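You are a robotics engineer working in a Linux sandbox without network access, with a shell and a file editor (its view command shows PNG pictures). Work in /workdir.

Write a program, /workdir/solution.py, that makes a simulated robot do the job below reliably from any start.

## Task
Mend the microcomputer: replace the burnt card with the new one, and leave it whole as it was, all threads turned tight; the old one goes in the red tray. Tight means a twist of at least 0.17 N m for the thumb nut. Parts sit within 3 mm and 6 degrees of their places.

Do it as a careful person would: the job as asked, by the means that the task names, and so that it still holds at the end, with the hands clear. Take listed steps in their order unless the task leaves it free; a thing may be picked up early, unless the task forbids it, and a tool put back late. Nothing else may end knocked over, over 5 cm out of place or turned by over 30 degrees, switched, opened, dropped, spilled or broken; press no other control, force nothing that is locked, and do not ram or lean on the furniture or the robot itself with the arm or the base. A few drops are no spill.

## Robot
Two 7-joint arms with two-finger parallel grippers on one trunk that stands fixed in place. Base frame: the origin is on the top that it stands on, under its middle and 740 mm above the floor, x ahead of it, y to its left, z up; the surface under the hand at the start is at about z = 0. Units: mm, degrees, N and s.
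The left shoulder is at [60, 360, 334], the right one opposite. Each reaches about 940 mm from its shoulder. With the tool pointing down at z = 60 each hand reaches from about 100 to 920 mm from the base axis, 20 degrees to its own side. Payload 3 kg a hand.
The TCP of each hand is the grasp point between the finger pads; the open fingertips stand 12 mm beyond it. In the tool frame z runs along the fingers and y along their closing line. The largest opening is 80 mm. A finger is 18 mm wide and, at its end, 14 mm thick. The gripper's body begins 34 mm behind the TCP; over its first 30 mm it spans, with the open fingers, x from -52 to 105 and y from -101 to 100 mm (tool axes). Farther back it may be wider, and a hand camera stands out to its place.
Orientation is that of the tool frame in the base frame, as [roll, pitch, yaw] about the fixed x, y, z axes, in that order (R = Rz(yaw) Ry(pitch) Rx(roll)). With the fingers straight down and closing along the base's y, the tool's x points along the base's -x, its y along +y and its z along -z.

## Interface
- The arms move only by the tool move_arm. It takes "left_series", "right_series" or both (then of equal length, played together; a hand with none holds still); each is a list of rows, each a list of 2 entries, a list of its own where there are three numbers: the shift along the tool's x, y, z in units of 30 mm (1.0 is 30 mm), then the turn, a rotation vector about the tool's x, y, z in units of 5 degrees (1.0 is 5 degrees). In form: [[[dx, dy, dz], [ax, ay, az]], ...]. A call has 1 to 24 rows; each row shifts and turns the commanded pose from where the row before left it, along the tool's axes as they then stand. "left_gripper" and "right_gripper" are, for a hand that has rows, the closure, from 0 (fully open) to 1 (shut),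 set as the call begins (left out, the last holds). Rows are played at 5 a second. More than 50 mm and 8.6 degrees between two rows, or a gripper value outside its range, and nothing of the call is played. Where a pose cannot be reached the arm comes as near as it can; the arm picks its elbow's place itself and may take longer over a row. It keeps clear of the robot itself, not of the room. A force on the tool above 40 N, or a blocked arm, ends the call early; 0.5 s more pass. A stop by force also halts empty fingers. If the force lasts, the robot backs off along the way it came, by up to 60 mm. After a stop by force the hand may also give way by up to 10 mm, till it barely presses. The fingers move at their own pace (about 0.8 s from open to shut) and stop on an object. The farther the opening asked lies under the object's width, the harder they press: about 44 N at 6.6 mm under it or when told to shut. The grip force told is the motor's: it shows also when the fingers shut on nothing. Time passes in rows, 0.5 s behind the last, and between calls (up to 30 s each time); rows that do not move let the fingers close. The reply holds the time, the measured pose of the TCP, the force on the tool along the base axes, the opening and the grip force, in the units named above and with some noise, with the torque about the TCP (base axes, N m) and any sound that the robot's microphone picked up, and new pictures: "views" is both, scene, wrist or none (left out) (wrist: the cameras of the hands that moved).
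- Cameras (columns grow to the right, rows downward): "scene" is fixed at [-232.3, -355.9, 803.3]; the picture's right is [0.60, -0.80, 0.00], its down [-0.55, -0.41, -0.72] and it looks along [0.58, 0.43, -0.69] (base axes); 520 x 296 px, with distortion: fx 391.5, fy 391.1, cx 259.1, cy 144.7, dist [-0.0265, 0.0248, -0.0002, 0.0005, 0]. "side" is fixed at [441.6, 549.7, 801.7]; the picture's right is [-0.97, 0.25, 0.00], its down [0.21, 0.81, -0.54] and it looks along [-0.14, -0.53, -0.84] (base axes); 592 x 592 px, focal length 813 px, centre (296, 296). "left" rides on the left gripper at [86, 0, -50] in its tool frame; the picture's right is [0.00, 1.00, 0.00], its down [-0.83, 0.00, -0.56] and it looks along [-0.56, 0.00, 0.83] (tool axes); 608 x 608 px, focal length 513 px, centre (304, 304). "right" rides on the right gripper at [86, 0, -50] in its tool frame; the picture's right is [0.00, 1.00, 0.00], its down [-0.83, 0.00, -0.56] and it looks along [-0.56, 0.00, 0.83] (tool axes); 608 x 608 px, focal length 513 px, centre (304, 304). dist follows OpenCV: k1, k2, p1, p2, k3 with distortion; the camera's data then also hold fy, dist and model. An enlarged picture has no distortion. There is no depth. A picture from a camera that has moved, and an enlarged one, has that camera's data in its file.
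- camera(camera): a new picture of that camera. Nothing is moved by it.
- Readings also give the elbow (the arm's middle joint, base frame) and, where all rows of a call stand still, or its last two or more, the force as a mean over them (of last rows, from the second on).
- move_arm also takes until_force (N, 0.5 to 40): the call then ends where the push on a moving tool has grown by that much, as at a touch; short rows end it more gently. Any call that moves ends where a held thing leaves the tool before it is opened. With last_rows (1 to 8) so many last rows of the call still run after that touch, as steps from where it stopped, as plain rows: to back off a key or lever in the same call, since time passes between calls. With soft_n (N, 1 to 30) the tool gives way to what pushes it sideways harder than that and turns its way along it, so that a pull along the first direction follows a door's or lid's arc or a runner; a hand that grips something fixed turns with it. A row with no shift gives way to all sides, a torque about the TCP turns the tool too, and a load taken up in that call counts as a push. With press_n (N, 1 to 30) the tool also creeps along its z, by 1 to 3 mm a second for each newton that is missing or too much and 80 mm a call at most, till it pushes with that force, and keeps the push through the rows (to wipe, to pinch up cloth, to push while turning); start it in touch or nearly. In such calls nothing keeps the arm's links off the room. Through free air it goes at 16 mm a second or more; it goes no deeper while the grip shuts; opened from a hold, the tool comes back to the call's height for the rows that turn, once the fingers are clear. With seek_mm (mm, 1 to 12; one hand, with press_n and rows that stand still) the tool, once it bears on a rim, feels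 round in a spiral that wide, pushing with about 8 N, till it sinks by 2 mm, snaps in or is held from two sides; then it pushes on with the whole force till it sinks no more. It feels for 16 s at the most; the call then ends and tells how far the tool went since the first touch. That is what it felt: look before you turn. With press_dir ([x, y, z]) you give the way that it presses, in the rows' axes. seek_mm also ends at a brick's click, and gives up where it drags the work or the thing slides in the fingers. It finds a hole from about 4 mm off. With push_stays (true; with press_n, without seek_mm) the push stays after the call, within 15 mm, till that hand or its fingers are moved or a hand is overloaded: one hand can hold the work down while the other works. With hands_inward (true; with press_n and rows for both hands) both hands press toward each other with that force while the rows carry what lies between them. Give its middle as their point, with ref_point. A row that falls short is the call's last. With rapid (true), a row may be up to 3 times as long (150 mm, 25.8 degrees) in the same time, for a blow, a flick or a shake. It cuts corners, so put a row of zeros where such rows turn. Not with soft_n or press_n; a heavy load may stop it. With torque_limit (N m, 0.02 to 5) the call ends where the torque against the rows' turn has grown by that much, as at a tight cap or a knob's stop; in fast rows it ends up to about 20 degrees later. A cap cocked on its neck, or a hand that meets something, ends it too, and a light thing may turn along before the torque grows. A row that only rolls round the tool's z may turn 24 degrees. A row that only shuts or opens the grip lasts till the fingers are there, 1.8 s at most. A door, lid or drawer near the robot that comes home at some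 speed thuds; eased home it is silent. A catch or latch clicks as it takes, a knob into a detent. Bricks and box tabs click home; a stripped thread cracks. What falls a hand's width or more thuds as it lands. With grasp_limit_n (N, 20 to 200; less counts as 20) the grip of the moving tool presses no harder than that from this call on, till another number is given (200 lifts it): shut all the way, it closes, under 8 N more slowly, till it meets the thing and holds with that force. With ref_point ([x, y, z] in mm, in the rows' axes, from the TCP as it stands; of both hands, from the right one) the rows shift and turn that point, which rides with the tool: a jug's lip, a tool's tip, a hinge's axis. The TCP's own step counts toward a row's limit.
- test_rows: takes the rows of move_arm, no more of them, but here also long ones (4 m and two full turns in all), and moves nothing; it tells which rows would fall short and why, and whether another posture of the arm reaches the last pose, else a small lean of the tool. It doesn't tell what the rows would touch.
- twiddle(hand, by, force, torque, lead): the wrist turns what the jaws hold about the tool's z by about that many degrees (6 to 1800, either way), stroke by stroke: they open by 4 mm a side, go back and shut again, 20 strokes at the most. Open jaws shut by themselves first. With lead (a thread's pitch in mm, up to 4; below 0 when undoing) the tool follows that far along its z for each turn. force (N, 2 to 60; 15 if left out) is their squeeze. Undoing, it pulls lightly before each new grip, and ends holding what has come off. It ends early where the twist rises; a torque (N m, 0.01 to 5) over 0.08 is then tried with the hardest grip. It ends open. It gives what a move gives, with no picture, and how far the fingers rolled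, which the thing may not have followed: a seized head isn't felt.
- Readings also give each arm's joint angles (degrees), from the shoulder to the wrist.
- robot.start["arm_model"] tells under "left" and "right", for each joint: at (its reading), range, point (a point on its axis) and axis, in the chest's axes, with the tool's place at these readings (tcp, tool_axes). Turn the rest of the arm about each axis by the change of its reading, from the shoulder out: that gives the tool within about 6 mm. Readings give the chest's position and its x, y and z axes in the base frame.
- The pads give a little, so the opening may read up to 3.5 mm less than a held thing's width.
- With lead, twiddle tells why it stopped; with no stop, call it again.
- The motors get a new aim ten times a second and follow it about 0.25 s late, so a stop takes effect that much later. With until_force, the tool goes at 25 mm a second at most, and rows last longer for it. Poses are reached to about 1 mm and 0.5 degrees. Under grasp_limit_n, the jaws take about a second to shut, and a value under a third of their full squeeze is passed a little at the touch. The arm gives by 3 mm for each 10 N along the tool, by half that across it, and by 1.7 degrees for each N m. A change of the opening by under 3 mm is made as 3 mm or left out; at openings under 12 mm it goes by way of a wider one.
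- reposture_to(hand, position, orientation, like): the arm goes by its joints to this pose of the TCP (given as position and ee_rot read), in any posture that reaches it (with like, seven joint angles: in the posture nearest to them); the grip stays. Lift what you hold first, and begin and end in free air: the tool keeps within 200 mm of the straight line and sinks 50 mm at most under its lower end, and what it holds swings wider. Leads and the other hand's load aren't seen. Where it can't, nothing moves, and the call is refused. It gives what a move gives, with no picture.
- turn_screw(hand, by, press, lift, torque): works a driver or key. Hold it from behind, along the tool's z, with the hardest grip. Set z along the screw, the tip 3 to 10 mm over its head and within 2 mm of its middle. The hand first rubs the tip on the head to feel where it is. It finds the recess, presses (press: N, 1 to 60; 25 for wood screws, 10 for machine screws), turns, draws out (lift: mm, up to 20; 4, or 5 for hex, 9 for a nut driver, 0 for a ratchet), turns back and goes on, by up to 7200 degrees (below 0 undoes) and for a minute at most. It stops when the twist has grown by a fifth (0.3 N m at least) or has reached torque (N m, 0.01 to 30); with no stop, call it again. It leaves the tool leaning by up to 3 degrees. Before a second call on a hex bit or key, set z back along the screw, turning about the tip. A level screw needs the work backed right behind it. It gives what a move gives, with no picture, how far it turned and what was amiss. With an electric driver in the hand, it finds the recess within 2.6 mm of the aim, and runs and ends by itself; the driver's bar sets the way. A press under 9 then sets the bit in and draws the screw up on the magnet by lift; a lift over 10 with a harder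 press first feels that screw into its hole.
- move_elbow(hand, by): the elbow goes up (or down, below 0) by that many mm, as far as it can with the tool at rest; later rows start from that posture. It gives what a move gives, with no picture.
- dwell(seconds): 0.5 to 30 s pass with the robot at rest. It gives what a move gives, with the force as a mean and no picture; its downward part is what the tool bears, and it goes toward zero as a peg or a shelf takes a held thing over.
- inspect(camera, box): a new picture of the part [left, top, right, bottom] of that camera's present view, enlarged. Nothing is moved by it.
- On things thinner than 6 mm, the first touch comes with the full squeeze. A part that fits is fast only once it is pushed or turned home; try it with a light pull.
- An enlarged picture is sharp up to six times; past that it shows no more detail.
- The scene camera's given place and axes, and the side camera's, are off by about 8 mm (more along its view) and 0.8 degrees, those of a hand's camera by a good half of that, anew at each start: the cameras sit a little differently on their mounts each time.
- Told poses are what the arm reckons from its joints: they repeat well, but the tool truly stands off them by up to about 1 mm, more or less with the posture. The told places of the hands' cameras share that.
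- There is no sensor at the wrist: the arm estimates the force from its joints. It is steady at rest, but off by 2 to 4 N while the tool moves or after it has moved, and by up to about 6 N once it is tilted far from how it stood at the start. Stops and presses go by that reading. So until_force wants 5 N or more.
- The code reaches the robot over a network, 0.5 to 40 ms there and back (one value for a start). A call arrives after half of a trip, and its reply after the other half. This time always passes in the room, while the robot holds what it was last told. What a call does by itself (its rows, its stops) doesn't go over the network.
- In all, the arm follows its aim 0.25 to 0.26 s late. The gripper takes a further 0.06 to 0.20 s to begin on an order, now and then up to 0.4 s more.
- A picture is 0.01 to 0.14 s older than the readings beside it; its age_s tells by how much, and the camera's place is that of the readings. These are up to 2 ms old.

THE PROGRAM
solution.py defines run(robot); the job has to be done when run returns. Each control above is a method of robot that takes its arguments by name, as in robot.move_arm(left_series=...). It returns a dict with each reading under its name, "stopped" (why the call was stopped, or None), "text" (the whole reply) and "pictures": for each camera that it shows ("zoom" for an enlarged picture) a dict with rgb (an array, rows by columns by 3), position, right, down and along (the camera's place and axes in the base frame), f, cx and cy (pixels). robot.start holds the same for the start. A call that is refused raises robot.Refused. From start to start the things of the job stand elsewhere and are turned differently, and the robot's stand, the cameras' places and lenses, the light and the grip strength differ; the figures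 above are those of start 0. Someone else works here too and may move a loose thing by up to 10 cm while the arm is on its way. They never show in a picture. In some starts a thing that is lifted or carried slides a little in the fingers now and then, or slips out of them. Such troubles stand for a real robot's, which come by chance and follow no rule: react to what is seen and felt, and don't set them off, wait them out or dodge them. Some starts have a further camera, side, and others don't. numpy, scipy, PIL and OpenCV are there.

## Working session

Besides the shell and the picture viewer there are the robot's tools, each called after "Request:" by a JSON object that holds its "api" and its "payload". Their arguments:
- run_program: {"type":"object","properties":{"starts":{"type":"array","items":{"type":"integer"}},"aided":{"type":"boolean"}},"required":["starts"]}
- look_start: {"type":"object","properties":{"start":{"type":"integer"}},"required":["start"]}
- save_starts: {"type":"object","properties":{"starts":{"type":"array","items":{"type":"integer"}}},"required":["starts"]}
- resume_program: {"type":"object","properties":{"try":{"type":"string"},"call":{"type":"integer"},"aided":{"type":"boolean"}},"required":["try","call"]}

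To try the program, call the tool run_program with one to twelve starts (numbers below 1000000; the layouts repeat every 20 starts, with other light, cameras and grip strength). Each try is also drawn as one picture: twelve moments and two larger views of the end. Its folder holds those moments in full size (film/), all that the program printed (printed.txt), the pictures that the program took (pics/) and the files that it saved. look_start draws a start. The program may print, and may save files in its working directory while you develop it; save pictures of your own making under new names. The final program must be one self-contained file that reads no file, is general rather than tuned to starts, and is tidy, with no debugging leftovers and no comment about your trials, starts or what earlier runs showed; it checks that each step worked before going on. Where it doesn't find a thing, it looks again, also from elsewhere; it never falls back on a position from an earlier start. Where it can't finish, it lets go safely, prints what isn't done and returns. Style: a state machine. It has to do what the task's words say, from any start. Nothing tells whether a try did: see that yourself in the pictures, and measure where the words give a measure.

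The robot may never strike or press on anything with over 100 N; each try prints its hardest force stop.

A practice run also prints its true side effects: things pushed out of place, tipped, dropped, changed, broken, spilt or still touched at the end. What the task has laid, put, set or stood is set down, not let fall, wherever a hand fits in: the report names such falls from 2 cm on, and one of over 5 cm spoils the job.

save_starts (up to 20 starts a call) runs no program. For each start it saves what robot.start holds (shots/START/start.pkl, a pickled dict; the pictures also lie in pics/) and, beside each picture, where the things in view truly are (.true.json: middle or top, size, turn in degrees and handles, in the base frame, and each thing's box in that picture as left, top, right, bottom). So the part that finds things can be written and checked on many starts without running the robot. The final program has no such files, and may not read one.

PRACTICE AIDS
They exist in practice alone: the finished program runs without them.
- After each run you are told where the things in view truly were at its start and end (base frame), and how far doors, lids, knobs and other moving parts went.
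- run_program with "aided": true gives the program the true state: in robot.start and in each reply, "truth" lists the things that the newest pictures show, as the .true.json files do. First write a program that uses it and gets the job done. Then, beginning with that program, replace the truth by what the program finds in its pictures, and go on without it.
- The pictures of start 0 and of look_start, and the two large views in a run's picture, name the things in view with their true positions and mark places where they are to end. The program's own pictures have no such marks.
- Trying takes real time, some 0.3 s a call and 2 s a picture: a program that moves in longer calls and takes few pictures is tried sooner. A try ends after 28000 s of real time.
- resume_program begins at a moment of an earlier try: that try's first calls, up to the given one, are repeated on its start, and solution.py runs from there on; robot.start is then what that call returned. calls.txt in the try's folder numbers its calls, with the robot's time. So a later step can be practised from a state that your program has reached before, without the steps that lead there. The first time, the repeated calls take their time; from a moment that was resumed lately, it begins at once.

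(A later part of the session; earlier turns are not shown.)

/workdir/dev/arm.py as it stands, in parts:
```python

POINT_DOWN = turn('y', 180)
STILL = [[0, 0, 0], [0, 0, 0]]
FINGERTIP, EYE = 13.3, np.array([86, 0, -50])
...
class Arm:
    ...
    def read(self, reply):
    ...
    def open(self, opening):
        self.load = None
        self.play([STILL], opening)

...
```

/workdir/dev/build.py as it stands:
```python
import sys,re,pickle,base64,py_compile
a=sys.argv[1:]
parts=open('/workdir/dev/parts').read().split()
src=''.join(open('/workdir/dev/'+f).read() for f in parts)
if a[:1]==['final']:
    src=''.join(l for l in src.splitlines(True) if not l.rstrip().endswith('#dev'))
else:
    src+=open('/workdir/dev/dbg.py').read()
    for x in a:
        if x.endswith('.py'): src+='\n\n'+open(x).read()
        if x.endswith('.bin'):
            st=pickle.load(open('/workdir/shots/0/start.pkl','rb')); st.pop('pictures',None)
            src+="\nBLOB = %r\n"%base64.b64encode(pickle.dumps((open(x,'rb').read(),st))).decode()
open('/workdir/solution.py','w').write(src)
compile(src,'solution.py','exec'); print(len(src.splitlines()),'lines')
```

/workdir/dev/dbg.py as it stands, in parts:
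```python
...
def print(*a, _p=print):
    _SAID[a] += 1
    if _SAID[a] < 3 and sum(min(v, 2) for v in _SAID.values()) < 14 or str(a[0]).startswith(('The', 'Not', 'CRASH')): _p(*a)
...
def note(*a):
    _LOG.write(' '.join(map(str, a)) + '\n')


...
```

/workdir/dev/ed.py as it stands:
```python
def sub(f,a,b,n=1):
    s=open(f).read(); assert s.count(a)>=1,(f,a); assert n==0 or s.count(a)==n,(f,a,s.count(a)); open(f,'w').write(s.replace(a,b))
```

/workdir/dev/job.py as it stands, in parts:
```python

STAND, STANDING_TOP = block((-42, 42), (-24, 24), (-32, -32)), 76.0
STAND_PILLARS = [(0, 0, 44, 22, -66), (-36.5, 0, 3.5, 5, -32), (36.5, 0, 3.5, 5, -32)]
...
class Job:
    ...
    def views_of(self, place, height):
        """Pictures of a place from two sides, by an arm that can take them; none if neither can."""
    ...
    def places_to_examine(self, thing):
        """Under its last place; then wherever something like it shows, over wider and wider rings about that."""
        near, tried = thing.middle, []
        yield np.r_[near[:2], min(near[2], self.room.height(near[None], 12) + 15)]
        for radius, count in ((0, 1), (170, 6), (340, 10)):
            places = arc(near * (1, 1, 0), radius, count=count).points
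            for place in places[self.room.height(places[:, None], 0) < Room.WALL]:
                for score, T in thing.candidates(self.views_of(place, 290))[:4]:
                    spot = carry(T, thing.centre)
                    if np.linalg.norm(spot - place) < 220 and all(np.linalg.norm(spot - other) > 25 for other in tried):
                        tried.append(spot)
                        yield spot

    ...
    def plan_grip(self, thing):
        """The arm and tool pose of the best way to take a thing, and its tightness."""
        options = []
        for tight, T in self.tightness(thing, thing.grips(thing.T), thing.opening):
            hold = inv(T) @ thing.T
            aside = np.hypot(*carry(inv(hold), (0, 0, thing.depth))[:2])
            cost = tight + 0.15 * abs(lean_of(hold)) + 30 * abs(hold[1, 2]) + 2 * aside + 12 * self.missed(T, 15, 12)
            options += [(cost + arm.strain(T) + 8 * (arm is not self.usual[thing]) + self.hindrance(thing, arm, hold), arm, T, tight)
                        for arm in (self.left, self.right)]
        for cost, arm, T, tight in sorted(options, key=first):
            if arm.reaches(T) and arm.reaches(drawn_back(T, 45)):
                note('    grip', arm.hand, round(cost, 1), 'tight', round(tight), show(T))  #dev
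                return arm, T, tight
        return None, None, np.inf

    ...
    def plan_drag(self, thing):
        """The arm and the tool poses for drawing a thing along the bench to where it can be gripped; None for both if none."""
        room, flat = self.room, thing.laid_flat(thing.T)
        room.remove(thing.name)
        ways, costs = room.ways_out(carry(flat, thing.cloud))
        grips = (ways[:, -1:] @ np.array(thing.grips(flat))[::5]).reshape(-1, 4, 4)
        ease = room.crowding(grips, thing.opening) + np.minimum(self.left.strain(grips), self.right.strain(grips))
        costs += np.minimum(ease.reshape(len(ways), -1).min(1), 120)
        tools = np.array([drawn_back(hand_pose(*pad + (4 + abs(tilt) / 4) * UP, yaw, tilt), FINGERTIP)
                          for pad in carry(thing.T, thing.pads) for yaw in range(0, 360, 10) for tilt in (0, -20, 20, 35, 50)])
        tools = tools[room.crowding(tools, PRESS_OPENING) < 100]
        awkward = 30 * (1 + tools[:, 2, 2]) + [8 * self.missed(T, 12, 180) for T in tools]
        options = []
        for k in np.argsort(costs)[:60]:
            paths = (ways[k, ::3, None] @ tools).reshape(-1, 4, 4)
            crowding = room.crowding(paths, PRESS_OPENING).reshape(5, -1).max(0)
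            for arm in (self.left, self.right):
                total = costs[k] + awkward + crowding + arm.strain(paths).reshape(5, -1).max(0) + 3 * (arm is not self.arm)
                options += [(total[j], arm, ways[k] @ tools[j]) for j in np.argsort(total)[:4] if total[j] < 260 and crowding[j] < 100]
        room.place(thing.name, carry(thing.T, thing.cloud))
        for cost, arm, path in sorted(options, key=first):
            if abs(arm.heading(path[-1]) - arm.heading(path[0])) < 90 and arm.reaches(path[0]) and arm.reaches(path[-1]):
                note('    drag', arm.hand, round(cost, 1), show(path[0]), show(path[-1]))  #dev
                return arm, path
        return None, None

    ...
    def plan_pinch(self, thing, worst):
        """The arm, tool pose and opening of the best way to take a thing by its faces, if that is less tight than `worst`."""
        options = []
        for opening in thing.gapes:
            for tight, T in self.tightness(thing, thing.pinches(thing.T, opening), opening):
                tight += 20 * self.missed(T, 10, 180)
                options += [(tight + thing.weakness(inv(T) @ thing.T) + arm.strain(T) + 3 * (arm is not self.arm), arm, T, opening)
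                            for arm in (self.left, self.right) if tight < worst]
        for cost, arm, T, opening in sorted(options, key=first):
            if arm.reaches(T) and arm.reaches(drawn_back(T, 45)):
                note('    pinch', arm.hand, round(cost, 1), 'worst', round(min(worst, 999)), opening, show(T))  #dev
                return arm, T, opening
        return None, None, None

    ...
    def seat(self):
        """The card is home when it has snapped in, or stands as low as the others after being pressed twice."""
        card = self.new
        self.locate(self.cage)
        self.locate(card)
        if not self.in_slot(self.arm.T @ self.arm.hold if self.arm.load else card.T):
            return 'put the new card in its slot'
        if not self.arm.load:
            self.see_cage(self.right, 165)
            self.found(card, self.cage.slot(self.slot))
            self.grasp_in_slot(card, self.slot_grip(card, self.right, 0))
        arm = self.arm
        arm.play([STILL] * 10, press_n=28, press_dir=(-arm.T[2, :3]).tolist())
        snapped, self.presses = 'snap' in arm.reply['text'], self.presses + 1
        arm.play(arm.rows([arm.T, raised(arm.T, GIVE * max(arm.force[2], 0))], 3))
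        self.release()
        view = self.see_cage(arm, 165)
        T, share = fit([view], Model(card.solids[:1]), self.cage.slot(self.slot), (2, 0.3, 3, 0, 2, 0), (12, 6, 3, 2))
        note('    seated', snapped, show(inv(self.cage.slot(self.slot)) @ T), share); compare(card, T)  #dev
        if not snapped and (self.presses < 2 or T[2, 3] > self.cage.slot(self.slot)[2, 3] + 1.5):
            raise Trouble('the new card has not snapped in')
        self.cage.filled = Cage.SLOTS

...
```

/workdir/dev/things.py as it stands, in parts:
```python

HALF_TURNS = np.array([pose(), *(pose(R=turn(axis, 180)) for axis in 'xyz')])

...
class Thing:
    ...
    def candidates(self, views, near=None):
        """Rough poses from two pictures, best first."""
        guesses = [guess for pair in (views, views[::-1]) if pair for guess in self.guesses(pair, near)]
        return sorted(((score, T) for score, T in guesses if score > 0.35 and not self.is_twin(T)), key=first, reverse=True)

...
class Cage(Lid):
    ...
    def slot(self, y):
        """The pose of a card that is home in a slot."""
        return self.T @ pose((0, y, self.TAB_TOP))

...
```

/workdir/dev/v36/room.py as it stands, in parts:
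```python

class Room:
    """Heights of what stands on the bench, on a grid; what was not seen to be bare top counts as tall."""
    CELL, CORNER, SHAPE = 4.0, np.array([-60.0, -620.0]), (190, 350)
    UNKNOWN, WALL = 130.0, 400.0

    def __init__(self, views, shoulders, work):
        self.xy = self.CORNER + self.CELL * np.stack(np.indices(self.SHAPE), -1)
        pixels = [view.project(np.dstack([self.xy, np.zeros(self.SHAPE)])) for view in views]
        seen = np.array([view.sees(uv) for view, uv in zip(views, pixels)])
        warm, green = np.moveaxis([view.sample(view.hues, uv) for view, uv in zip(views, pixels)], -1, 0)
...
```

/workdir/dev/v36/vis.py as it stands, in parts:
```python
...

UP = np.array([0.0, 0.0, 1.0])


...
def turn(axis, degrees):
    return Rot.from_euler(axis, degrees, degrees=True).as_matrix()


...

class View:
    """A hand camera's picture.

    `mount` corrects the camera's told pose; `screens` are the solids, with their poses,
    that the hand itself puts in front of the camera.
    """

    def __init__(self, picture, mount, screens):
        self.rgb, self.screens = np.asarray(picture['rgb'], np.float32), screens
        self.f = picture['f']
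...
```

```bash
cd /workdir/dev; cat lidvis.py; python build.py final; grep -n -E "\b(compare|note|trace|mark|show|develop|Counted)\(|#dev|open\(.*['\"]|pickle|truth|import" ../solution.py; python -m pyflakes ../solution.py 2>&1 | head; awk 'length>135' ../solution.py | wc -l; awk '{ if (length>m) m=length } END {print m}' ../solution.py; grep -n "#" ../solution.py
```

```text
LID_TOP = 105.0
SEEMING_HEIGHTS = LID_TOP + np.arange(-20, 21, 4)
STUD_Y = 72.0
SLOTS = [(side * 27.0, 9.0 * k) for side in (-1, 1) for k in range(-6, 7)]
LID_EDGES = joined(
    [line((x - 9, y + s * 2.09, 0), (x + 9, y + s * 2.09, 0), (0, -s, 0), 0, 4.5) for x, y in SLOTS for s in (-1, 1)]
    + [arc((x + s * 8.75, y, 0), 2, 45 - 90 * s, 135 - 90 * s, 2, 0, True) for x, y in SLOTS for s in (-1, 1)]
    + [line((s * 45, -76, 0), (s * 45, 76, 0), (s, 0, 0), 0, 3) for s in (-1, 1)]
    + [line((-39, s * 82, 0), (39, s * 82, 0), (0, s, 0), 0, 2) for s in (-1, 1)])
LID_SCREENS = [box((-8, 8), (-21, 21), (0, 24))] + [box((-13, 13), (y - 13, y + 13), (0, 18)) for y in (-STUD_Y, STUD_Y)]


def lid_model(eye):
    """The lid's edges; its frame lies in the middle of its top face, y through the holes."""
    edges = LID_EDGES.facing_away(eye)
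    return edges.where(~np.any([screen.hides(edges.points, eye) for screen in LID_SCREENS], 0))


def slot_stencil(yaw, cell):
    steps = np.arange(-76, 76 + cell / 2, cell)
    grid = np.stack(np.meshgrid(steps, steps, indexing='ij'), -1) @ turn('z', yaw)[:2, :2]
    x, y = np.abs(grid[..., 0]), grid[..., 1]
    off = np.hypot(np.maximum(np.abs(x - 27) - 9, 0), y - 9 * np.clip(np.round(y / 9), -6, 6))
    inside = (x > 11) & (x < 43) & (np.abs(y) < 64)
    stencil = np.clip(off - 2, -0.7, 0.7)
    return ((stencil - stencil[inside].mean()) * inside).astype(np.float32), inside.astype(np.float32)


def spot_lid(view, middle, half, heights, yaws):
    """Finds the lid's vent slots by correlation. Returns scores and rough poses: the best, and one slot to either side."""
    cell, best = 1.0, (0.0, None)
    shades = np.uint8(90 * np.log(view.smooth / 20 + 1))
    stencils = [(yaw, *slot_stencil(yaw, cell)) for yaw in yaws]
    for z in heights:
        flat, shown, points = view.plan(shades, middle, z, half + 76, cell)
        flat = -np.minimum(np.abs(np.float32(flat) - cv2.medianBlur(flat, 27)).max(2) / 90, 0.5)
        flat = (flat - cv2.blur(flat, (31, 31))) * shown
        for yaw, stencil, inside in stencils:
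            energy = cv2.matchTemplate(flat * flat, inside, cv2.TM_CCORR) + 0.002 * inside.sum()
            score = cv2.matchTemplate(flat, stencil, cv2.TM_CCORR) / np.sqrt(energy) / np.linalg.norm(stencil)
            i, j = np.unravel_index(score.argmax(), score.shape)
            if score[i, j] > best[0]:
                best = (float(score[i, j]), pose(points[i + 76, j + 76], turn('z', yaw)))
    return [(best[0] + 0.2, best[1] @ pose((0, y, 0))) for y in (0, -9, 9) if best[0] > 0.3]


def slits(view):
    """The picture's long, solid patches: for each, its middle and half of its length as a vector."""
    found = []
    for region in cv2.MSER_create(4, 25, 4000).detectRegions(np.uint8(view.smooth.mean(2)))[0]:
        middle, (spreads, axes) = region.mean(0), np.linalg.eigh(np.cov(region.T))
        solid = spreads[1] > 6 * spreads[0] > 0 and len(region) > 11 * np.sqrt(spreads.prod())
        if solid and all(np.linalg.norm(middle - other) > 3 for other, _ in found):
            found.append((middle, axes[:, 1] * np.sqrt(3 * spreads[1])))
    return np.array(found).reshape(-1, 2, 2)


def slit_rows(view):
    """The ends (slit, end, pixel) of like, evenly spaced slits, row by row, the longest first."""
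    middles, halves = slits(view).transpose(1, 0, 2)
    rows = []
    for k, half in enumerate(halves):
        along = halves * np.sign(halves @ half)[:, None]
        apart = np.linalg.norm(middles - middles[k], axis=1)
        for second in np.argsort(apart)[1:4]:
            row = [k, second]
            while len(row) < 13:
                step = middles[row[-1]] - middles[row[-2]]
                off = np.linalg.norm(middles - middles[row[-1]] - step, axis=1) / np.linalg.norm(step)
                if off.min() > 0.2 or np.linalg.norm(along[off.argmin()] - along[row[-1]]) > 0.2 * np.linalg.norm(half):
                    break
                row.append(off.argmin())
            if len(row) > 4 and np.linalg.norm(along[second] - half) < 0.2 * np.linalg.norm(half):
                rows.append((set(row), middles[row, None] + along[row, None] * [[-1], [1]]))
    rows.sort(key=lambda row: -len(row[0]))
    return [ends for k, (row, ends) in enumerate(rows) if not any(row & other for other, _ in rows[:k])]


def spot_tilted_lid(view):
    """Poses, with scores, in which a row of slits may be one of the lid's, whichever face of it shows."""
    camera, found = np.array([[view.f, 0, view.centre[0]], [0, view.f, view.centre[1]], [0, 0, 1]]), []
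    vents = np.array([(x + u, y, 0) for x, y in SLOTS for u in (-8, 0, 8)])
    bars = np.vstack([vents + (0, 4.5, 0), vents - (0, 4.5, 0), vents[np.abs(vents[:, 1]) > 50] * (1, 7 / 6, 1)])
    shades = np.log(view.smooth.mean(2) + 20)
    for ends in slit_rows(view)[:3]:
        row = np.array([(x, 9.0 * k, 0) for k in range(len(ends)) for x in (-10.5, 10.5)])
        for spin, shift in zip(*cv2.solvePnPGeneric(row, ends.reshape(-1, 2), camera, None, flags=cv2.SOLVEPNP_IPPE)[1:3]):
            T = view.T @ pose(shift[:, 0], cv2.Rodrigues(spin)[0])
            T = T @ pose(R=turn('y', 180 * (carry(inv(T), view.eye)[2] < 0)))
            poses = np.array([T @ pose(R=turn('y', roll)) @ pose((x, 54 - 9 * k, 0))
                              for roll in range(-24, 25, 3) for x in (-27, 27) for k in range(14 - len(ends))])
            light, dark = (view.sample(shades, view.project(carry_each(poses, points))).mean(1) for points in (bars, vents))
            found += [fit([view], lid_model, start, (3, 3, 3, 4, 8, 3), (10, 6, 3, 2))
                      for start in poses[np.argsort(-np.abs(light - dark))[:3]] if start[2, 3] > -25]
    return sorted(((share - 0.1, T) for T, share in found), key=first, reverse=True)[:3]


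def calibrate(views, lid):
    """Finds a hand camera's true mount from views of the closed lid, and the lid's pose; None if they do not agree."""
    matches = []
    for view in views:
        guesses = spot_lid(view, lid[:2, 3], 32, SEEMING_HEIGHTS, yaw_of(lid) + np.arange(-3, 4, 1.5))
        T, share = max((fit([view], lid_model, T, (3, 3, 3, 1, 1, 1), (6, 4, 3, 2, 2)) for _, T in guesses),
                       key=lambda pair: pair[1], default=(None, 0))
        note('    view', show(T), round(share, 2))  #dev
        if share < 0.5:
            return None
        matches.append(match_edges(view, lid_model(carry(inv(T), view.eye)), T, 2))

    def errors(x):
        mount, T = nudge(x[:6]), upright(x[6], x[7], LID_TOP, x[8])
        return np.concatenate([misfit(v, m, inv(v.told @ mount) @ T) for v, m in zip(views, matches)])

    x = np.r_[np.zeros(6), lid[:2, 3], yaw_of(lid)]
    prior = np.array([5, 5, 8, 0.5, 0.5, 0.5])
    x = least_squares(lambda x: np.r_[errors(x) / 2, x[:6] / prior], x).x
    note('    calibration', x, np.median(np.abs(errors(x))))  #dev
    if np.median(np.abs(errors(x))) > 0.9 or np.linalg.norm(x[3:6]) > 2.5:
        return None
    return nudge(x[:6]), upright(x[6], x[7], LID_TOP, x[8])
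2190 lines
1:from collections import Counter
2:from contextlib import suppress
3:from functools import cached_property
4:from itertools import product
6:import cv2
7:import numpy as np
8:from scipy.ndimage import maximum_filter1d
9:from scipy.optimize import least_squares
10:from scipy.spatial import ConvexHull
11:from scipy.spatial.transform import Rotation as Rot
61:    return np.degrees(np.arccos(np.clip((np.trace(A[:3, :3].T @ B[:3, :3]) - 1) / 2, -1, 1)))
python3.13: No module named pyflakes
0
135
1376:        # A nut is turned by the arm from the other side, whose wrist has room to roll there.
1447:    # Moving about
1501:    # Looking
1633:    # Taking and putting
1922:    # The states
```

```bash
cd /workdir/dev; ./py <<'EOF'
from ed import sub
sub('vis.py', 'from collections import Counter\n', '''"""Mends the microcomputer: nuts off, lid off, burnt card into the red tray, new card in, lid on, nuts tight.

The parts are found with the hand cameras, by fitting models of their edges and colours to the pictures.
`Job` is the state machine; a part that slips or is moved is sought and taken up again.
Poses are 4 x 4 matrices, in the base frame unless said otherwise. Units are mm, degrees and N.
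"""
from collections import Counter
''')
sub('vis.py', 'UP = np.array([0.0, 0.0, 1.0])\n', '# Geometry\n\nUP = np.array([0.0, 0.0, 1.0])\n')
sub('vis.py', 'class View:\n', '# Pictures, and fitting models to them\n\nclass View:\n')
sub('lidvis.py', 'LID_TOP = 105.0\n', '# The lid, which is known by its vent slots\n\nLID_TOP = 105.0\n')
sub('arm.py', "POINT_DOWN = turn('y', 180)\n", "# The arms\n\nPOINT_DOWN = turn('y', 180)\n")
sub('things.py', 'HALF_TURNS = np.array(', '# The parts\n\nHALF_TURNS = np.array(')
sub('room.py', 'class Room:\n', '# The bench\n\nclass Room:\n')
sub('job.py', 'STAND, STANDING_TOP = ', '# The job\n\nSTAND, STANDING_TOP = ')
EOF
python build.py final; python - <<'EOF'
import ast,collections,re
src=open('/workdir/solution.py').read(); t=ast.parse(src)
loads=collections.Counter()
for n in ast.walk(t):
    if isinstance(n,ast.Name) and isinstance(n.ctx,ast.Load): loads[n.id]+=1
    if isinstance(n,ast.Attribute) and isinstance(n.ctx,ast.Load): loads[n.attr]+=1
for n in ast.walk(t):
    if isinstance(n,(ast.FunctionDef,ast.ClassDef)) and not loads[n.name] and not n.name.startswith('__'): print('unused def',n.name)
    if isinstance(n,ast.Name) and isinstance(n.ctx,ast.Store) and not loads[n.id] and n.id!='_': print('unused name',n.id,n.lineno)
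    if isinstance(n,ast.Attribute) and isinstance(n.ctx,ast.Store) and not loads[n.attr]: print('unused attr',n.attr,n.lineno)
    if isinstance(n,ast.alias) and not loads[n.asname or n.name]: print('unused import',n.name)
    if isinstance(n,ast.FunctionDef):
        l={m.id for m in ast.walk(n) if isinstance(m,ast.Name) and isinstance(m.ctx,ast.Load)}
        for m in ast.walk(n):
            if isinstance(m,ast.Name) and isinstance(m.ctx,ast.Store) and m.id not in l and m.id!='_': print('unused local',n.name,m.id)
        for a in n.args.args:
            if a.arg not in l and a.arg!='self': print('unused arg',n.name,a.arg)
print(len(re.findall(r'\n\n\n\n',src)))
EOF
tail -8 ../solution.py; cp ../solution.py /workdir/dev/final_42.py; mkdir -p v42; cp vis.py lidvis.py arm.py things.py room.py job.py v42/
```

```text
2210 lines
unused arg model_at T
unused arg doubt view
unused arg doubt T
unused arg likely_starts view
unused arg is_pinched hold
unused arg model_at T
unused arg model_at T
unused arg guesses heights
unused local places_to_examine score
unused local plan_drag cost
unused local plan_pinch cost
unused local seat share
0
            if 'rose to the torque' not in arm.reply['text']:
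                raise Trouble(f'the {nut.name} is not tight yet')
        self.see_cage(arm, 165, nut.side * STUD_Y)
        return None


def run(robot):
    Job(robot).run()
```

```bash
cd /workdir/dev; grep -h "seated" ../runs/0{23,25,28,30,36,37}_*/log.txt | awk '{print $2, $5, $NF}' | sort -k3 -n | awk '{printf "%s %s %.2f; ", $1,$2,$3}' | cut -c1-1500
```

```text
False -1.64 0.51; True -0.22 0.98; True 0.09 0.98; True -0.04 0.98; True 0.01 0.98; False 0.25 0.98; False 0.33 0.98; True 0.04 0.98; True 0.20 0.98; True 0.22 0.98; True 0.22 0.98; True 0.23 0.98; True 0.31 0.98; True 0.38 0.98; True 0.45 0.98; True 0.45 0.98; True 0.45 0.98; True 0.53 0.98; True 0.54 0.98; True 0.56 0.98; True 0.56 0.98; True 0.66 0.98; True 0.80 0.98; False -0.20 1.00; False 0.31 1.00; False 0.39 1.00; False 0.52 1.00; True -0.11 1.00; True -0.26 1.00; True 0.01 1.00; True 0.01 1.00; True 0.07 1.00; True 0.07 1.00; True 0.08 1.00; True 0.13 1.00; True 0.14 1.00; True 0.15 1.00; True 0.17 1.00; True 0.20 1.00; True 0.21 1.00; True 0.21 1.00; True 0.22 1.00; True 0.22 1.00; True 0.22 1.00; True 0.25 1.00; True 0.25 1.00; True 0.25 1.00; True 0.28 1.00; True 0.30 1.00; True 0.30 1.00; True 0.30 1.00; True 0.32 1.00; True 0.34 1.00; True 0.35 1.00; True 0.36 1.00; True 0.37 1.00; True 0.40 1.00; True 0.42 1.00; True 0.42 1.00; True 0.49 1.00; True 0.50 1.00; True 0.55 1.00; True 0.57 1.00; True 0.59 1.00; True 0.62 1.00; True 0.62 1.00; True 0.79 1.00; 
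```

```bash
cd /workdir/dev; ./py <<'EOF'
from ed import sub
sub('job.py', "for score, T in thing.candidates(self.views_of(place, 290))[:4]:", "for _, T in thing.candidates(self.views_of(place, 290))[:4]:")
sub('job.py', "        for cost, arm, path in sorted(options, key=first):", "        for _, arm, path in sorted(options, key=first):")
sub('job.py', "note('    drag', arm.hand, round(cost, 1),", "note('    drag', arm.hand, round(_, 1),")
sub('job.py', "        for cost, arm, T, opening in sorted(options, key=first):", "        for _, arm, T, opening in sorted(options, key=first):")
sub('job.py', "note('    pinch', arm.hand, round(cost, 1),", "note('    pinch', arm.hand, round(_, 1),")
sub('job.py', "        if not snapped and (self.presses < 2 or T[2, 3] > self.cage.slot(self.slot)[2, 3] + 1.5):",
 "        low = share > 0.4 and T[2, 3] < self.cage.slot(self.slot)[2, 3] + 1.5\n        if not snapped and (self.presses < 2 or not low):")
EOF
grep -n "for cost, arm, T, tight" -A4 job.py; sed -i 's/        for cost, arm, T, tight in sorted(options, key=first):/        for _, arm, T, tight in sorted(options, key=first):/; s/note(.    grip., arm.hand, round(cost, 1)/note("    grip", arm.hand, round(_, 1)/' job.py; python build.py final; cp ../solution.py final_42.py; cp vis.py lidvis.py arm.py things.py room.py job.py v42/
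```

```text
331:        for cost, arm, T, tight in sorted(options, key=first):
332-            if arm.reaches(T) and arm.reaches(drawn_back(T, 45)):
333-                note('    grip', arm.hand, round(cost, 1), 'tight', round(tight), show(T))  #dev
334-                return arm, T, tight
335-        return None, None, np.inf
2211 lines
```

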